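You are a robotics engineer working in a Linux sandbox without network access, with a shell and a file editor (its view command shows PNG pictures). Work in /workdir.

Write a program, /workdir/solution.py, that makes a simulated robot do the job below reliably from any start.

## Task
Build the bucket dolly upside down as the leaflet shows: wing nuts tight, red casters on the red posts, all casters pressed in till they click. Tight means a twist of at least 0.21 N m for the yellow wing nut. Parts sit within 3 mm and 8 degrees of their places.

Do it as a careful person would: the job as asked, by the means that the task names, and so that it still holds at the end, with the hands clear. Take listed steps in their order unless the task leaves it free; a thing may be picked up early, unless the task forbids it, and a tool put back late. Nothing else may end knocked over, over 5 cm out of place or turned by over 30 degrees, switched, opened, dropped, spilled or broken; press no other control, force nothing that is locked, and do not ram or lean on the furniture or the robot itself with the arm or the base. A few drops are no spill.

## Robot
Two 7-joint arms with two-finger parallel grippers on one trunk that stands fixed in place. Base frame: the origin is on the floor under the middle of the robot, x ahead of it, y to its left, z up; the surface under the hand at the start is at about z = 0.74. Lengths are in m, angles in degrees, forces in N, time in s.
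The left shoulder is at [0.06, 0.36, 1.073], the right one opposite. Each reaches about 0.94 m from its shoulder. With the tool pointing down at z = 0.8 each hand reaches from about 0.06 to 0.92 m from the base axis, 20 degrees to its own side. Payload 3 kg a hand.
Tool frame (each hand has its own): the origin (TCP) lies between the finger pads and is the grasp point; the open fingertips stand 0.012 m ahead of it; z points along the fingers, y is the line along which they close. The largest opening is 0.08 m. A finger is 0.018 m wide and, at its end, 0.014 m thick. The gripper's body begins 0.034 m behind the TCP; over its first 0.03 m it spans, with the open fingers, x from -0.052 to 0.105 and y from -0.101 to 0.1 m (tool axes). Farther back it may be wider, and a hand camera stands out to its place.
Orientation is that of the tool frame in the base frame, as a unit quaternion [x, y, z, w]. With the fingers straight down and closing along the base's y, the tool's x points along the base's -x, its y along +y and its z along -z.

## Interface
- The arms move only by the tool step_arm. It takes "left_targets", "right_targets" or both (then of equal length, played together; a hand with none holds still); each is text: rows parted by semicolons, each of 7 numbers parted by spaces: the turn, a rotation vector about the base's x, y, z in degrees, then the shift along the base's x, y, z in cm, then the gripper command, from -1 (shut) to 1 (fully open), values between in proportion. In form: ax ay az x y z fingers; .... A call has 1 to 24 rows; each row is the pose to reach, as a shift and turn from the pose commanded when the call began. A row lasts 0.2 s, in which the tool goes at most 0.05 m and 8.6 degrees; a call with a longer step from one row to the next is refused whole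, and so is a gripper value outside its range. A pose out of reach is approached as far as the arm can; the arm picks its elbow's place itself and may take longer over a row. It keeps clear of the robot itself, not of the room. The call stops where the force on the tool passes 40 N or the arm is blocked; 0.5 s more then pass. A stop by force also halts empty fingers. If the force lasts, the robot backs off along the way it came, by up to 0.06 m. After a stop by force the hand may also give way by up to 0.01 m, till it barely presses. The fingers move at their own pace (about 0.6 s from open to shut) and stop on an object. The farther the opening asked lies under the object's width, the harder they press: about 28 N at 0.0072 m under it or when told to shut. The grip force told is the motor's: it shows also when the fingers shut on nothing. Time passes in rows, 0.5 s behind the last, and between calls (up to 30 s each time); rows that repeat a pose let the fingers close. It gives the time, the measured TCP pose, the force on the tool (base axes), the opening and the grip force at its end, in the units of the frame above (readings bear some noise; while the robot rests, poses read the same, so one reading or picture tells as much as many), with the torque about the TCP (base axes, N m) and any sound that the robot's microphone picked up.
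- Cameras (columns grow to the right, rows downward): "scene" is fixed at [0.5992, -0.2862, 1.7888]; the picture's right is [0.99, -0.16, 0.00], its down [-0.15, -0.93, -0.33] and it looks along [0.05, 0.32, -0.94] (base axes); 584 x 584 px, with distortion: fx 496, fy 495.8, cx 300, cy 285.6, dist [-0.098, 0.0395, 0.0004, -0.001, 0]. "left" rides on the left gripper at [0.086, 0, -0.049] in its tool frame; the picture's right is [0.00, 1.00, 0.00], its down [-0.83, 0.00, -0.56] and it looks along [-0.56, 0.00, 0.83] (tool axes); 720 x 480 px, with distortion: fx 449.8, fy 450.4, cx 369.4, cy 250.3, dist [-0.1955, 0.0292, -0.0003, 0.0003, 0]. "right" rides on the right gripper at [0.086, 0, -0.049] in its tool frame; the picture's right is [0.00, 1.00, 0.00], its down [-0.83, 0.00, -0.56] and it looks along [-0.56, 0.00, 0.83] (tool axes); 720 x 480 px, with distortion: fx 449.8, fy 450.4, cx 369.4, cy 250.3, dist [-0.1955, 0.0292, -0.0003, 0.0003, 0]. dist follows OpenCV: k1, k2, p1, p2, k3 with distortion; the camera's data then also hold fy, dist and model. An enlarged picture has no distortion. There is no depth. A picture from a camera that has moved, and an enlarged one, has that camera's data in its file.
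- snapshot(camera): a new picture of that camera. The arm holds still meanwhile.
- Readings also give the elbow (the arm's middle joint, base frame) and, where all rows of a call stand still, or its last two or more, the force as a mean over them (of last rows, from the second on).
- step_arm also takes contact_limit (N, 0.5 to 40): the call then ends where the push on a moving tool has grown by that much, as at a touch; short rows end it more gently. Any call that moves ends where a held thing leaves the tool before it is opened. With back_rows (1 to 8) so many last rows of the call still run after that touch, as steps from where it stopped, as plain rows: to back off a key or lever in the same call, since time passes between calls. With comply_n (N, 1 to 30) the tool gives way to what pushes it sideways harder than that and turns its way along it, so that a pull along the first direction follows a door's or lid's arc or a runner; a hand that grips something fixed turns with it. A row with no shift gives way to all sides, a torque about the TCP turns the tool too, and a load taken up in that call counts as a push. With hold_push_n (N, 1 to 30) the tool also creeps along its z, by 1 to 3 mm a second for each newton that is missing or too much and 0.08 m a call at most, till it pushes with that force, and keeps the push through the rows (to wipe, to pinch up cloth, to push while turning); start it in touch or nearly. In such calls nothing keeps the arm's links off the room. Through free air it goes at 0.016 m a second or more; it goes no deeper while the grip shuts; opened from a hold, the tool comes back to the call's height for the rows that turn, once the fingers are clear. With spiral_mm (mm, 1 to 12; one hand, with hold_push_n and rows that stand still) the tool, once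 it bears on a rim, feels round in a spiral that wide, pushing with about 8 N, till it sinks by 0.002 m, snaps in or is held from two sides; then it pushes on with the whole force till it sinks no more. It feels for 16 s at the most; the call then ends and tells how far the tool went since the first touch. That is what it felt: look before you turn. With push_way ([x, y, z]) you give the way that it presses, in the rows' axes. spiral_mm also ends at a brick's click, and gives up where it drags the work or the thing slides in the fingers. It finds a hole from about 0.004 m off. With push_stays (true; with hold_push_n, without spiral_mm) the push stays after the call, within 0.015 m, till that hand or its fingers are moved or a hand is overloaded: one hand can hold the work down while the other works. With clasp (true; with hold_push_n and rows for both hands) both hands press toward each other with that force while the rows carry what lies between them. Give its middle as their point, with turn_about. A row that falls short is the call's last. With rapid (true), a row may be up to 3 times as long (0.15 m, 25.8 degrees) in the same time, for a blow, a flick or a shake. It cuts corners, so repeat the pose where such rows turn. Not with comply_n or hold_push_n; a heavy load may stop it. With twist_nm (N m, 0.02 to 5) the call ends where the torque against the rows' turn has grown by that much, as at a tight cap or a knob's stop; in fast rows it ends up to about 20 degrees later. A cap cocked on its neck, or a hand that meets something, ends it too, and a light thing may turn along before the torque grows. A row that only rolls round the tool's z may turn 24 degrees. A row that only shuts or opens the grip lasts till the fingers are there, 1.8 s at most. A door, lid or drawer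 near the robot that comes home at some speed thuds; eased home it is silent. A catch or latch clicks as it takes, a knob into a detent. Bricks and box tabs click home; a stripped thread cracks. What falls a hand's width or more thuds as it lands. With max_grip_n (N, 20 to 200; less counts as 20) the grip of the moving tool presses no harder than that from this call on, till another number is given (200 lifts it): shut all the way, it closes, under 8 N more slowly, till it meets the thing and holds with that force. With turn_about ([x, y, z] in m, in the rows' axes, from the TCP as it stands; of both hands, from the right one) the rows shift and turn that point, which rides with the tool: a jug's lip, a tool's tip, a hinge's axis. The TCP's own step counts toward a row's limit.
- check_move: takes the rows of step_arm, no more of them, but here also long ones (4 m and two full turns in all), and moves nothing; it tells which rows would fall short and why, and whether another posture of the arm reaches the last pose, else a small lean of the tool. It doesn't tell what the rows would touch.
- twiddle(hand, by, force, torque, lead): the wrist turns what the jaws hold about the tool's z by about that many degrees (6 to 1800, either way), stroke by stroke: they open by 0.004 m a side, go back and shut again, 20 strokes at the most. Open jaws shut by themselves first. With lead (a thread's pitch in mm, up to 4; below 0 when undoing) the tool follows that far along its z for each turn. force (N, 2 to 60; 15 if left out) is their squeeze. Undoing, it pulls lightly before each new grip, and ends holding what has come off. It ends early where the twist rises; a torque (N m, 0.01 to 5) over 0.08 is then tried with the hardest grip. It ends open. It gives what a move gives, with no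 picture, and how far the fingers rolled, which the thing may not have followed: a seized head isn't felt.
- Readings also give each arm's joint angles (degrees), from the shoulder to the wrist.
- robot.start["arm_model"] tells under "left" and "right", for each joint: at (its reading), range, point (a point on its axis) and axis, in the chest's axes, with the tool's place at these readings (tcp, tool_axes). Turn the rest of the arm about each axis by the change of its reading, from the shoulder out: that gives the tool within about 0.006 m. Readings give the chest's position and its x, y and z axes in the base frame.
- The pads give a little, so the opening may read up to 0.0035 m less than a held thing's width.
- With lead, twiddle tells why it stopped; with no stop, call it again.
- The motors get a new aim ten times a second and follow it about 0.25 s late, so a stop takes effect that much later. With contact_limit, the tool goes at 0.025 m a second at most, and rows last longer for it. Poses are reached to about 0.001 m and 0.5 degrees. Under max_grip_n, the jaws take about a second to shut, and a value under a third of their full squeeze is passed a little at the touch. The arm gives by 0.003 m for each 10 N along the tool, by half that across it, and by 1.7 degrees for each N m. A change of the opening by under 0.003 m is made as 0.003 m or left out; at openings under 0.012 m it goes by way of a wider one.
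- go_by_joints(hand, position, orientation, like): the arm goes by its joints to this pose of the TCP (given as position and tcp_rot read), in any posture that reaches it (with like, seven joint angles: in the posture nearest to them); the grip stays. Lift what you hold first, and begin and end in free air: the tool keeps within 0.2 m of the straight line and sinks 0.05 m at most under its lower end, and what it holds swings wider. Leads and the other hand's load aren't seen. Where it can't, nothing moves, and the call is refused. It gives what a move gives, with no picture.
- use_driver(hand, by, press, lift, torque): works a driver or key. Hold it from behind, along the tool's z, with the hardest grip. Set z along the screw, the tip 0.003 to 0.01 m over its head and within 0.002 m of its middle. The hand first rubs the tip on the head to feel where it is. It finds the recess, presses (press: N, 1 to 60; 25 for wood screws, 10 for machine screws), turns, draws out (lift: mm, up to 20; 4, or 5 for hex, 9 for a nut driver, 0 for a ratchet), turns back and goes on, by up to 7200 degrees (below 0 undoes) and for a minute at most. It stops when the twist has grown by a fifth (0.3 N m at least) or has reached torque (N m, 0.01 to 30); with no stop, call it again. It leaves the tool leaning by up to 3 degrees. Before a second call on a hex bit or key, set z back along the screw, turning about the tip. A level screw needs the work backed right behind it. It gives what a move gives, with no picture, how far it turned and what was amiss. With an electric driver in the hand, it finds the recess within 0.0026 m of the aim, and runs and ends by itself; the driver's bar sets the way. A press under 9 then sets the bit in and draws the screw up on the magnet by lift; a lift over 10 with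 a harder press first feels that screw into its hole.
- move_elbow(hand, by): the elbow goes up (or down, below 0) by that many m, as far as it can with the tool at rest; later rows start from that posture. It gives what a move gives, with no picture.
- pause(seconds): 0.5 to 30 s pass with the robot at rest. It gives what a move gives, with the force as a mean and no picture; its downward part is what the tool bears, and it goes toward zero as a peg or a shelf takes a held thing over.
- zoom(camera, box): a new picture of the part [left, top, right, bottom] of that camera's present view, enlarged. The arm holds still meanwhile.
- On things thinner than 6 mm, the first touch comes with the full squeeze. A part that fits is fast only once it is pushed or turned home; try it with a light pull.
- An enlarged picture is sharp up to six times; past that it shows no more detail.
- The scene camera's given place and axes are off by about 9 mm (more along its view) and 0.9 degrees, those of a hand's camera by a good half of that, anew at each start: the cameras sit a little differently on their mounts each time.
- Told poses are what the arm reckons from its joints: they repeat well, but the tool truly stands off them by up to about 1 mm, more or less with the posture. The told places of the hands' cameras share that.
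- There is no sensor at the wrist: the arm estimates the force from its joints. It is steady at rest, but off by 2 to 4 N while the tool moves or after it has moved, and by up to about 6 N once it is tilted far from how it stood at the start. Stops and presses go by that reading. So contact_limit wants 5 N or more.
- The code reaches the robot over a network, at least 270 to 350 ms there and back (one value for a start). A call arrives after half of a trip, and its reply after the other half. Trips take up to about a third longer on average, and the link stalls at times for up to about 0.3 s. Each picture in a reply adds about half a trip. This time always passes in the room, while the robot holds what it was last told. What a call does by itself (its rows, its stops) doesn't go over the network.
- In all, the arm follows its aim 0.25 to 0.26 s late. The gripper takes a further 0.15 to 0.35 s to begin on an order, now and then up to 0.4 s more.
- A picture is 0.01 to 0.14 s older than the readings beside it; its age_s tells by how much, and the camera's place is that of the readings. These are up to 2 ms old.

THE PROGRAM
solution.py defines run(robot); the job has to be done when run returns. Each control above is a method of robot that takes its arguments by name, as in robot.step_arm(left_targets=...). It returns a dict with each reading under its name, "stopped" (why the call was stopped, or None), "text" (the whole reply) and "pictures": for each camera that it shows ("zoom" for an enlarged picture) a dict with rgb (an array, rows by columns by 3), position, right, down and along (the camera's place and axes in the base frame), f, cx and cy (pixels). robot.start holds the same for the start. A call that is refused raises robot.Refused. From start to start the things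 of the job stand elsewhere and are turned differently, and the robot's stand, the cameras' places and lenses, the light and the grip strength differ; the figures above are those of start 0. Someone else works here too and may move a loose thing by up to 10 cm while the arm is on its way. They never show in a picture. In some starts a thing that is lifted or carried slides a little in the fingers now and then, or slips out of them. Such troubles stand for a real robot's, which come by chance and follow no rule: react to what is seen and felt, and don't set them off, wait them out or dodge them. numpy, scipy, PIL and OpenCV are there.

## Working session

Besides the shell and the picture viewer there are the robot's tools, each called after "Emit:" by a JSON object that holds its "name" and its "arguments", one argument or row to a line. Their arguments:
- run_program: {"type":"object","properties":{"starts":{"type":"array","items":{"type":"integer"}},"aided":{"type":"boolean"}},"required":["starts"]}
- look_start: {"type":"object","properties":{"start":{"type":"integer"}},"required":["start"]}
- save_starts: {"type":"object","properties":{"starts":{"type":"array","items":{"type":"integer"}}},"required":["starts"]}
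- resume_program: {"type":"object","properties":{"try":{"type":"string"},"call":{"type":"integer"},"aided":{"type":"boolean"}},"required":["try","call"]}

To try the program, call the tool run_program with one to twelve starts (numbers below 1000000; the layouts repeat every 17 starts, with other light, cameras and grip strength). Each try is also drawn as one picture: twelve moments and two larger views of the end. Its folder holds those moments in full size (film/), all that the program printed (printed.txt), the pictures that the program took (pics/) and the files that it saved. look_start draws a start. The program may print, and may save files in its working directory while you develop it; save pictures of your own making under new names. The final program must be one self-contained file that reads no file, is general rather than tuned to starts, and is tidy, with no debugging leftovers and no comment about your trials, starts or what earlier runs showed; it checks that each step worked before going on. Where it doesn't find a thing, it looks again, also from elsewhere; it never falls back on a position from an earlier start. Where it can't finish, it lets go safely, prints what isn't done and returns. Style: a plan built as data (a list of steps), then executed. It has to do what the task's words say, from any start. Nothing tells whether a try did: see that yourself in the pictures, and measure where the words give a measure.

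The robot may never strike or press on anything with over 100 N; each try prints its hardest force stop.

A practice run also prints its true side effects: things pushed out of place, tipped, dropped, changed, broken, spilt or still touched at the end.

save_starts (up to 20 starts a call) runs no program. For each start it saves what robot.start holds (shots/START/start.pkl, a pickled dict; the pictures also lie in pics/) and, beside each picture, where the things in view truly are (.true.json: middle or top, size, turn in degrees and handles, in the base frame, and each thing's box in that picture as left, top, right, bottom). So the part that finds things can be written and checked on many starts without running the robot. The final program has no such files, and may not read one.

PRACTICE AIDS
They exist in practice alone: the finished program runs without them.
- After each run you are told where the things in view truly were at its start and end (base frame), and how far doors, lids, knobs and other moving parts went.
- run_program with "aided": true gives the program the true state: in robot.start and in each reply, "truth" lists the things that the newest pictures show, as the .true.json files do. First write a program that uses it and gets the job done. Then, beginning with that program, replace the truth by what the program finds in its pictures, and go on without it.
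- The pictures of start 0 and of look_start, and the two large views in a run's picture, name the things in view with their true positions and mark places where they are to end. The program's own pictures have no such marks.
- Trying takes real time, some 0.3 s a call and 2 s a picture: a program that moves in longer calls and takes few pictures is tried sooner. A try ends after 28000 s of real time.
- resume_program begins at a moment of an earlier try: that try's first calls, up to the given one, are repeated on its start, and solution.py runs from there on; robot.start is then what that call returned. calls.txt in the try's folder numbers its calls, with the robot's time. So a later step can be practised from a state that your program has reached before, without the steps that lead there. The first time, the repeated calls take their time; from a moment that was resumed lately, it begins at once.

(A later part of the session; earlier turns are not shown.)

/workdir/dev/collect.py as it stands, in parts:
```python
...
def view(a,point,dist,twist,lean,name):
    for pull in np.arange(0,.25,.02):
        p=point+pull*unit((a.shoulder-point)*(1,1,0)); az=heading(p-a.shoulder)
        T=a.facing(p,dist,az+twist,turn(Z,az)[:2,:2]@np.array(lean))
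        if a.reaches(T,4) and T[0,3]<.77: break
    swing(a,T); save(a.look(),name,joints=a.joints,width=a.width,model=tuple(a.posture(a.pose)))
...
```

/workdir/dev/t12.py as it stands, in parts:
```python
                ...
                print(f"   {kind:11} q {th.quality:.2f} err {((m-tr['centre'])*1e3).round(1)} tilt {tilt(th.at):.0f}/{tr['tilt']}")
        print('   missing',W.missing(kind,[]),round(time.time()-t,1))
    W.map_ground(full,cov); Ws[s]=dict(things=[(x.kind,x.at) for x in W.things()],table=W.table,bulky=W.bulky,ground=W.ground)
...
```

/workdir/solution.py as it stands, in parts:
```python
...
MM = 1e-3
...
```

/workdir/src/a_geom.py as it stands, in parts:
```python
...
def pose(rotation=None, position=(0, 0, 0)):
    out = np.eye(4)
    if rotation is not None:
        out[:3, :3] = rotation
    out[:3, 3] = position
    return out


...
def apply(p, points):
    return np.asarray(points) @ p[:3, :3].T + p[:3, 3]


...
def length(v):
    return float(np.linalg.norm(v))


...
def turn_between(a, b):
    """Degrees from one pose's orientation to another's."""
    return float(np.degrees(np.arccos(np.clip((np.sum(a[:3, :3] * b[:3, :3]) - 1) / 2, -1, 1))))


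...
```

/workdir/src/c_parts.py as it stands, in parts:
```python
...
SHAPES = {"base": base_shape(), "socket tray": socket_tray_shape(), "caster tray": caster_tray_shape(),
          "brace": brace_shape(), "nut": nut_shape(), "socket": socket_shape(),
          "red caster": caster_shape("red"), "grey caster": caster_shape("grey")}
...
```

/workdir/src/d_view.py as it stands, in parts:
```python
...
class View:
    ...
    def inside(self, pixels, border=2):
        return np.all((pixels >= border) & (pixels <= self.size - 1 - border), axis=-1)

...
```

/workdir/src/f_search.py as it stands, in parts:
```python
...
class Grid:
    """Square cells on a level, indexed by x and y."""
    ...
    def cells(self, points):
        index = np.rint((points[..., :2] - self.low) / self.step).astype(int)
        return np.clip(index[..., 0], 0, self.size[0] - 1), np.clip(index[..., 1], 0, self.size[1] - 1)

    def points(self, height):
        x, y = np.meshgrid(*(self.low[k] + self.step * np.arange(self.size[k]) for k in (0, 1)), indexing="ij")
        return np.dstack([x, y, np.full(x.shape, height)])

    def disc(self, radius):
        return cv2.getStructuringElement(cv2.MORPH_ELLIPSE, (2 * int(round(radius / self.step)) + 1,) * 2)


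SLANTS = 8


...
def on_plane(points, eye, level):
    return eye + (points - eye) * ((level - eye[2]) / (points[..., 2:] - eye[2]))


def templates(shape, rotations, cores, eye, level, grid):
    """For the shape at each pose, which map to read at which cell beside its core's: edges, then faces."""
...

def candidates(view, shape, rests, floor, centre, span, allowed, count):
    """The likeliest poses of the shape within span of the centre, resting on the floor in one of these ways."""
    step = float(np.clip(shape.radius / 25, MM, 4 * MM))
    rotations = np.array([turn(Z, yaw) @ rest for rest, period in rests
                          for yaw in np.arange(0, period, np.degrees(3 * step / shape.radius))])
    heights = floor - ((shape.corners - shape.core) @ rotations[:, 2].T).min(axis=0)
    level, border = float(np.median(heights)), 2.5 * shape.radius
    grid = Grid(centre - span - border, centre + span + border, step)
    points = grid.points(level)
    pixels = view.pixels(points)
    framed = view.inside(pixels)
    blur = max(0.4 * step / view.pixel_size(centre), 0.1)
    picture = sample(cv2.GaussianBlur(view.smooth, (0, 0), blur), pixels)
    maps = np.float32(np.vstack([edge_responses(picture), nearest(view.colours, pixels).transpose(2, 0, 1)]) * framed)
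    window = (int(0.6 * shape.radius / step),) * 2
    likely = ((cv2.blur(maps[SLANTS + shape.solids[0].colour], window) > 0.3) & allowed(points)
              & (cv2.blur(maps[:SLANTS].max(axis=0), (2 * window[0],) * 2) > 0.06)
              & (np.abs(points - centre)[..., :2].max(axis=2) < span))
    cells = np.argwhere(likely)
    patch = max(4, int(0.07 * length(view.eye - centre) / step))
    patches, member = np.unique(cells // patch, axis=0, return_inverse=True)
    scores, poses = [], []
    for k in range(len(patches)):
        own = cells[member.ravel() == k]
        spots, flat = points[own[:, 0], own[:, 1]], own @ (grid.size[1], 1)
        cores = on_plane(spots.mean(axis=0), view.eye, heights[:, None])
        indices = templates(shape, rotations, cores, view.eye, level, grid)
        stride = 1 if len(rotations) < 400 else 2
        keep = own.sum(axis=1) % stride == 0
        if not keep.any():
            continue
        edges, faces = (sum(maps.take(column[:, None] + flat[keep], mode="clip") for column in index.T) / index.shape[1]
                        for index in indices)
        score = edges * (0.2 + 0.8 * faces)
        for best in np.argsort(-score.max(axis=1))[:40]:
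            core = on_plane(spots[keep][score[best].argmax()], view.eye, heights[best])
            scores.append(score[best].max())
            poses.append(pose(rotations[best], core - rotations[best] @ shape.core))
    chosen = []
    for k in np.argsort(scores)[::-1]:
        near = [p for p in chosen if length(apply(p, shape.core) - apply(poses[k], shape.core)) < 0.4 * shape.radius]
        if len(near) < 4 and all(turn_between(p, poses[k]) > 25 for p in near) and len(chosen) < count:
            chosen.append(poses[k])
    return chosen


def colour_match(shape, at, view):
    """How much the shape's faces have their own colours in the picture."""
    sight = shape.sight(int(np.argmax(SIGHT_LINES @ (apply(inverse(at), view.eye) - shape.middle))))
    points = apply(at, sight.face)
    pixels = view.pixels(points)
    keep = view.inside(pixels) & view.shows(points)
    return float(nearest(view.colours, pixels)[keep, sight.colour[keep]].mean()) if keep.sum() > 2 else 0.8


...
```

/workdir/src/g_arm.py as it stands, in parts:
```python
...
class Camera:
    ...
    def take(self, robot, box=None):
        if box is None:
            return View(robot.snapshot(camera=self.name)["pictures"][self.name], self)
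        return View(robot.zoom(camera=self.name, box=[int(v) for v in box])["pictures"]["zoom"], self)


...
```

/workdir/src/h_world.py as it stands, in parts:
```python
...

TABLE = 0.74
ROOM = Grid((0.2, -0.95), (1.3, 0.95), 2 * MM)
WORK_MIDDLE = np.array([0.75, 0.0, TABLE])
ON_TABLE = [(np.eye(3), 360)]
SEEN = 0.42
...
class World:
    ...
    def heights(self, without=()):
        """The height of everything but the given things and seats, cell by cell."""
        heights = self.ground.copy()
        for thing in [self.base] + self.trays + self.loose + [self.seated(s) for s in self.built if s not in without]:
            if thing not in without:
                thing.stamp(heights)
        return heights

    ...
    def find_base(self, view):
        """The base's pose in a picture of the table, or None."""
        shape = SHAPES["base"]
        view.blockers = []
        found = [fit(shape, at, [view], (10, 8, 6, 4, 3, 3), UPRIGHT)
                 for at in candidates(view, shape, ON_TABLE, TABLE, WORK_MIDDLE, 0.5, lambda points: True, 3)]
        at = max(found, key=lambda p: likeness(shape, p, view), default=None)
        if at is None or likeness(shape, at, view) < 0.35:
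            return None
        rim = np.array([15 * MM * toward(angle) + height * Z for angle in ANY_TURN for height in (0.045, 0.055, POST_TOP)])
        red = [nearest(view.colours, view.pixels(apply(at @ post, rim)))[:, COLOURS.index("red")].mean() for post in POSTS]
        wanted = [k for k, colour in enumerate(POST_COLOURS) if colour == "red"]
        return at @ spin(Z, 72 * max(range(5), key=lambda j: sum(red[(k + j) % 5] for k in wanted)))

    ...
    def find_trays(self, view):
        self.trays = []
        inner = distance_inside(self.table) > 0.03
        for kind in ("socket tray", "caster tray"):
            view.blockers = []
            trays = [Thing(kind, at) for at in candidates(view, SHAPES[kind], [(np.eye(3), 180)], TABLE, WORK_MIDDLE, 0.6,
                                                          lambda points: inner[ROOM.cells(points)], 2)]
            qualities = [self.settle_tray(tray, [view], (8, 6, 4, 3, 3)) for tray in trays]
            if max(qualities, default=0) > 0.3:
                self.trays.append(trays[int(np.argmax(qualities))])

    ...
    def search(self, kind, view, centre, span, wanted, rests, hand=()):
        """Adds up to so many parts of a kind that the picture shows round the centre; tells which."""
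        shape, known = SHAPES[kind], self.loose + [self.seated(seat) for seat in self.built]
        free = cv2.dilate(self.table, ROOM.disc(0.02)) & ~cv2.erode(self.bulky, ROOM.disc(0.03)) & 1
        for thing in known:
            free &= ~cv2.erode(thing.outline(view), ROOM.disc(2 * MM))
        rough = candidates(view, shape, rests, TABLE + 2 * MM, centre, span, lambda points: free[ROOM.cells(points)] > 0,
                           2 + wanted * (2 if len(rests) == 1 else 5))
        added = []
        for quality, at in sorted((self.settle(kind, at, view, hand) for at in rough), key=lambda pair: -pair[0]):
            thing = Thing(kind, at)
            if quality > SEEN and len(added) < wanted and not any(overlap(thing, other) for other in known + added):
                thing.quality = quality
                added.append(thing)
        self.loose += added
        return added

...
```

View /workdir/dev/v.png

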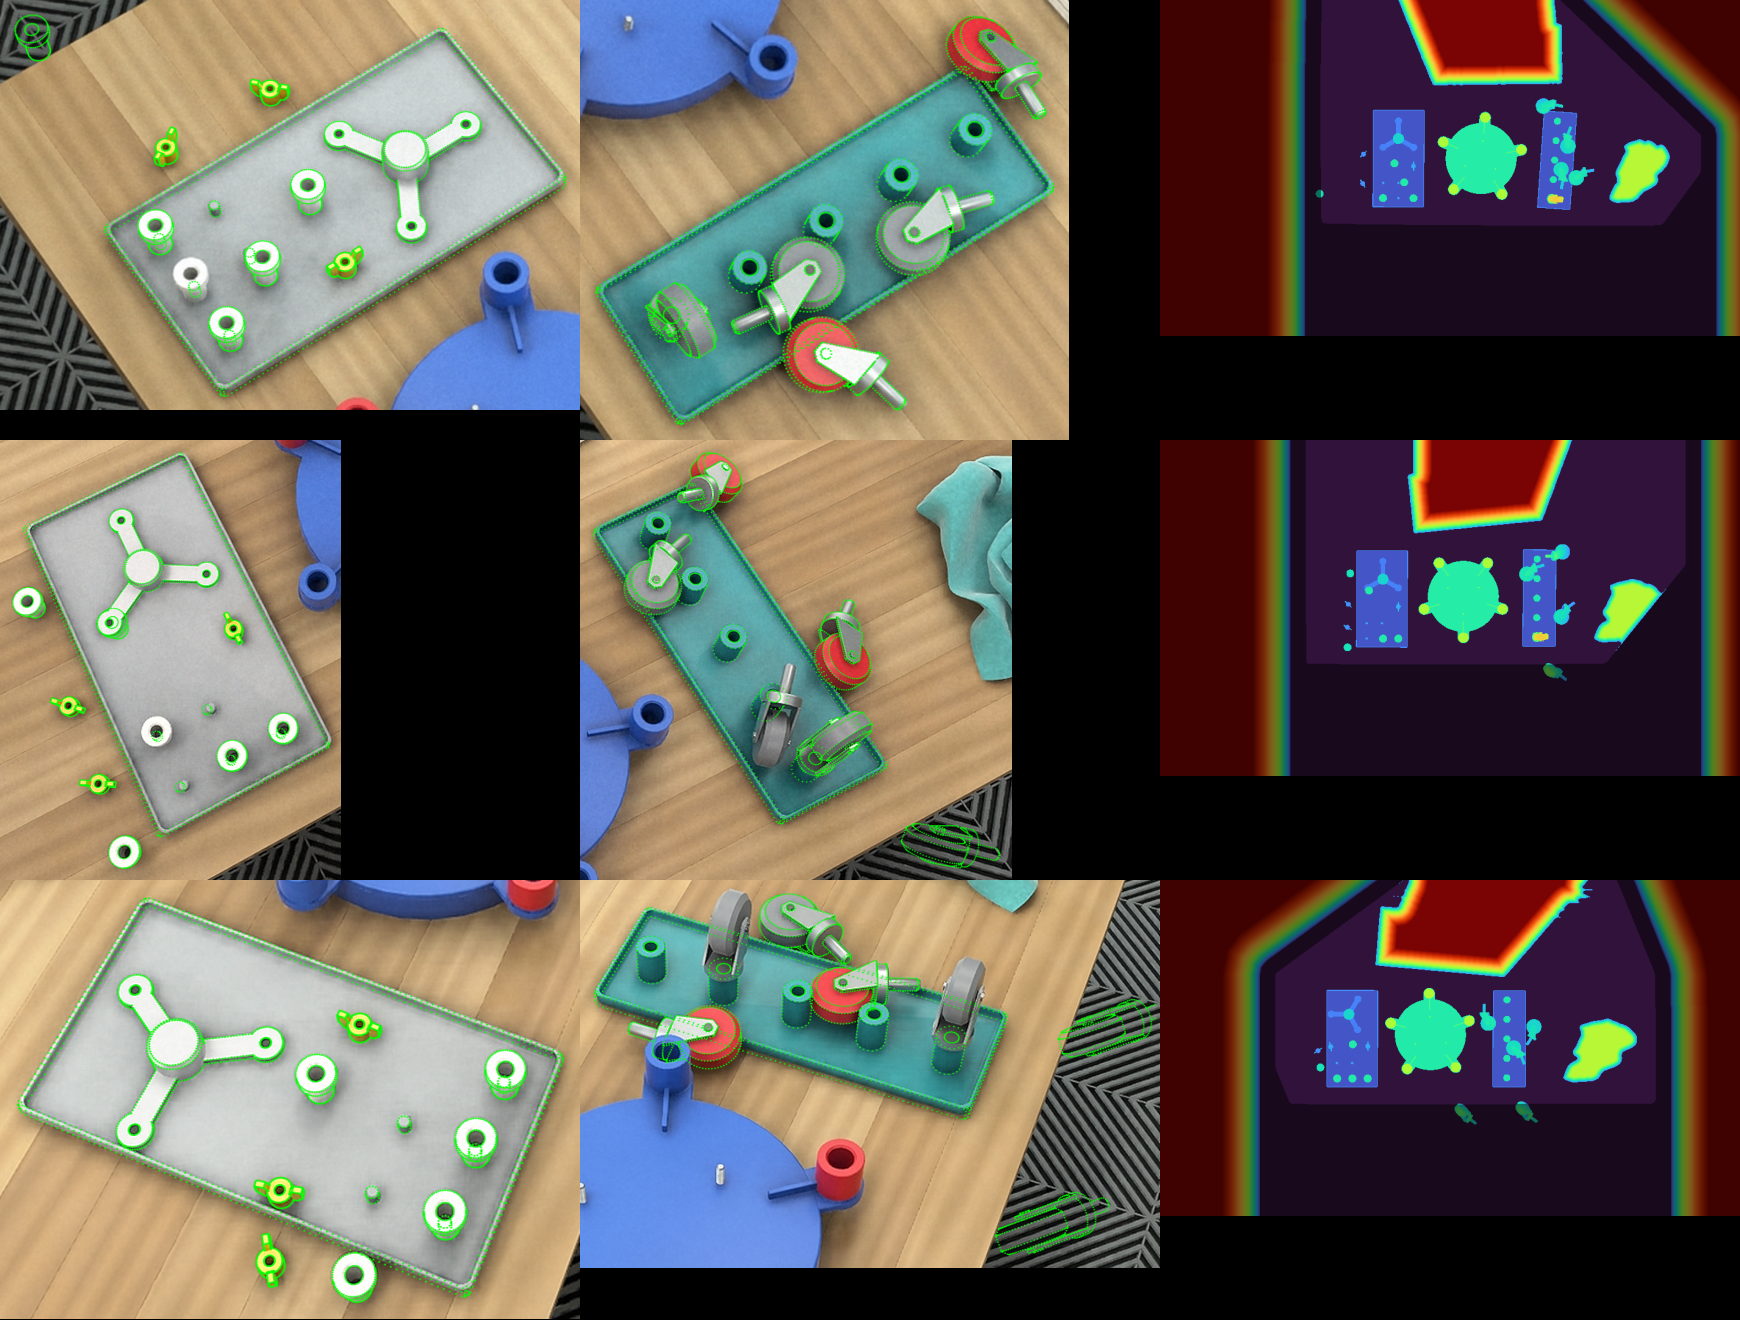

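```bash
cd /workdir; python - <<'E'
p='src/h_world.py'; s=open(p).read()
s=s.replace("free = cv2.dilate(self.table, ROOM.disc(0.02)) &","free = cv2.erode(self.table, ROOM.disc(4 * MM)) &")
s=s.replace("""lambda points: free[ROOM.cells(points)] > 0,
                           2 + wanted * (2 if len(rests) == 1 else 5))""","""free, self.table,
                           3 + wanted * (2 if len(rests) == 1 else 5))""")
s=s.replace("WORK_MIDDLE, 0.5, lambda points: True, 3)","WORK_MIDDLE, 0.5, anywhere, anywhere, 3)")
s=s.replace("""        shape = SHAPES["base"]
        view.blockers = []
""","""        shape, anywhere = SHAPES["base"], np.ones(ROOM.size, np.uint8)
        view.blockers = []
""")
s=s.replace("lambda points: inner[ROOM.cells(points)], 2)]","inner, self.table, 2)]")
s=s.replace("""TABLE = 0.74
ROOM = Grid((0.2, -0.95), (1.3, 0.95), 2 * MM)
""","")
open(p,'w').write(s)
p='src/f_search.py'; s=open(p).read()
s=s.replace("SLANTS = 8\n","TABLE = 0.74\nROOM = Grid((0.2, -0.95), (1.3, 0.95), 2 * MM)\nSLANTS = 8\n")
s=s.replace("centre, span, allowed, count):","centre, span, free, table, count):")
s=s.replace('''resting on the floor in one of these ways."""''','''resting on the floor in one of these ways.

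    Its core must lie on a free cell of the room, and what shows beside the table counts for little."""''')
s=s.replace("framed = view.inside(pixels)\n","framed = view.inside(pixels) * (0.3 + 0.7 * table[ROOM.cells(on_plane(points, view.eye, TABLE))])\n")
s=s.replace("& allowed(points)","& (free[ROOM.cells(points)] > 0)")
open(p,'w').write(s)
E
sed -i "s/print(f\"   {kind:11}/if th.quality<.7 or (length(m-tr['centre'])>.004 and kind!='brace'): print(f\"   {kind:11}/; s/print('   missing',W.missing(kind,\[\]),round(time.time()-t,1))/if W.missing(kind,[]): print('   missing',kind,W.missing(kind,[]),round(time.time()-t,1))/" dev/t12.py
cd dev; OMP_NUM_THREADS=1 python t12.py 2 7 8 > /tmp/a & OMP_NUM_THREADS=1 python t12.py 5 10 14 >/tmp/b; wait; cat /tmp/a /tmp/b
```

```text
2 [ 781.  -102.   740.5] yaw -95.72 ['[781.2 168.7 740. ] yaw -0.28', '[ 775.4 -351.3  740. ] yaw -4.01'] 3.0
   socket      q 0.47 err [ 45.  -73.3  -0.1] tilt 0/0
   nut         q 0.70 err [ 1.3 -0.1  0.1] tilt 0/0
7 [788.1 -43.8 740.1] yaw 90.02 ['[779.9 222.9 739.9] yaw -0.14', '[ 782.4 -293.1  740. ] yaw -0.37'] 2.4
   socket      q 0.52 err [-56.8 -61.7   3.9] tilt 0/0
   nut         q 0.67 err [-0.5  0.2  0.1] tilt 0/0
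   red caster  q 0.80 err [ 1.8 -2.3 -4.2] tilt 118/118
   grey caster q 0.73 err [ 1.6 -0.6  3.8] tilt 114/107
8 [793.8  64.1 739.9] yaw -88.24 ['[780.3 320.7 739.9] yaw -0.06', '[ 780.  -194.5  740. ] yaw -0.19'] 3.1
   nut         q 0.64 err [ 0.4 -0.3  0.1] tilt 0/0
   nut         q 0.64 err [ 0.4 -0.4  0.1] tilt 0/0
   nut         q 0.60 err [ 0.5 -0.2  0.1] tilt 0/0
   red caster  q 0.74 err [ 2.2 -5.7 -6.7] tilt 90/90
5 [726.2 -89.8 739.9] yaw -177.84 ['[725.3 164.1 740. ] yaw -1.35', '[ 729.1 -344.3  740. ] yaw -0.05'] 3.0
   nut         q 0.68 err [-0.6  1.   0.1] tilt 0/0
   nut         q 0.63 err [-0.4  0.9  0.1] tilt 0/0
   nut         q 0.55 err [-0.8  0.8  0.2] tilt 0/0
   grey caster q 0.66 err [ 0.7  0.3 -1.6] tilt 98/99
10 [ 726.6 -143.5  738.2] yaw -90.53 ['[730.5 121.4 740. ] yaw -0.09', '[ 729.5 -393.7  740. ] yaw 0.13'] 3.1
   red caster  q 0.80 err [-0.4 -4.7 -3.4] tilt 85/85
   grey caster q 0.76 err [-1.2  3.9  0.8] tilt 90/90
14 [801.4 -93.3 741.1] yaw -91.26 ['[780.2 169.4 740. ] yaw 0.13', '[ 779.4 -345.9  740. ] yaw -0.01'] 2.2
   red caster  q 0.65 err [ 0.4 -0.1  0.3] tilt 96/98
```

```bash
cd /workdir; python - <<'E'
p='src/f_search.py'; s=open(p).read()
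a=s.index("    cells = np.argwhere(likely)"); b=s.index("def colour_match")
s=s[:a]+'''    cells = np.argwhere(likely)
    if len(rotations) > 400:
        cells = cells[cells.sum(axis=1) % 2 == 0]
    scored = []
    for patch in grouped(cells, 0.07 * length(view.eye - centre) / step):
        spots, flat = points[tuple(cells[patch].T)], cells[patch] @ (grid.size[1], 1)
        cores = on_plane(spots.mean(axis=0), view.eye, heights[:, None])
        edges, faces = (sum(maps.take(column[:, None] + flat, mode="clip") for column in index.T) / index.shape[1]
                        for index in templates(shape, rotations, cores, view.eye, level, grid))
        scores = edges * (0.2 + 0.8 * faces)
        for part in grouped(cells[patch], shape.radius / step):
            for best in np.argsort(-scores[:, part].max(axis=1))[:20]:
                k = part[scores[best, part].argmax()]
                scored.append((scores[best, k], on_plane(spots[k], view.eye, heights[best]), rotations[best]))
    chosen = []
    for _, core, rotation in sorted(scored, key=lambda entry: -entry[0]):
        at = pose(rotation, core - rotation @ shape.core)
        near = [p for p in chosen if length(apply(p, shape.core) - core) < 0.4 * shape.radius]
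        if len(near) < 4 and all(turn_between(p, at) > 25 for p in near):
            chosen.append(at)
        if len(chosen) == count:
            break
    return chosen


'''+s[b:]
s=s.replace('''def candidates(''','''def grouped(cells, side):
    """The cells' indices, square by square."""
    squares = (cells // max(side, 4)) @ (10000, 1)
    return [np.flatnonzero(squares == square) for square in np.unique(squares)]


def candidates(''')
open(p,'w').write(s)
E
cd dev; OMP_NUM_THREADS=1 python t12.py 2 7 8 > /tmp/a & OMP_NUM_THREADS=1 python t12.py 5 10 14 >/tmp/b; wait; cat /tmp/a /tmp/b | grep -v nut
```

```text
2 [ 781.  -102.   740.5] yaw -95.72 ['[781.2 168.7 740. ] yaw -0.28', '[ 775.5 -351.3  740. ] yaw -4.02'] 2.9
7 [788.1 -43.8 740.1] yaw 90.02 ['[777.5 216.8 740. ] yaw 0.06', '[ 782.5 -292.9  740. ] yaw -0.44'] 3.3
   red caster  q 0.80 err [ 1.7 -2.  -3.7] tilt 118/118
   grey caster q 0.74 err [ 1.6 -0.6  3.7] tilt 114/107
8 [793.8  64.1 739.9] yaw -88.24 ['[780.  320.4 739.9] yaw -0.40', '[ 780.  -194.5  740. ] yaw -0.19'] 3.7
   red caster  q 0.74 err [ 2.2 -5.7 -6.7] tilt 90/90
5 [726.2 -89.8 739.9] yaw -177.84 ['[728.3 164.1 740. ] yaw -1.39', '[ 729.3 -344.6  740. ] yaw 0.11'] 3.0
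   grey caster q 0.66 err [ 0.7  0.3 -1.5] tilt 98/99
10 [ 726.6 -143.5  738.2] yaw -90.53 ['[731.2 121.4 740. ] yaw -0.05', '[ 729.5 -393.7  740. ] yaw 0.13'] 3.8
   red caster  q 0.80 err [-0.4 -4.7 -3.4] tilt 85/85
   grey caster q 0.76 err [-1.2  3.9  0.8] tilt 90/90
14 [801.4 -93.3 741.1] yaw -91.26 ['[780.2 169.9 740. ] yaw -0.24', '[ 779.4 -345.9  740. ] yaw -0.01'] 3.0
   red caster  q 0.65 err [ 0.4 -0.1  0.3] tilt 96/98
```

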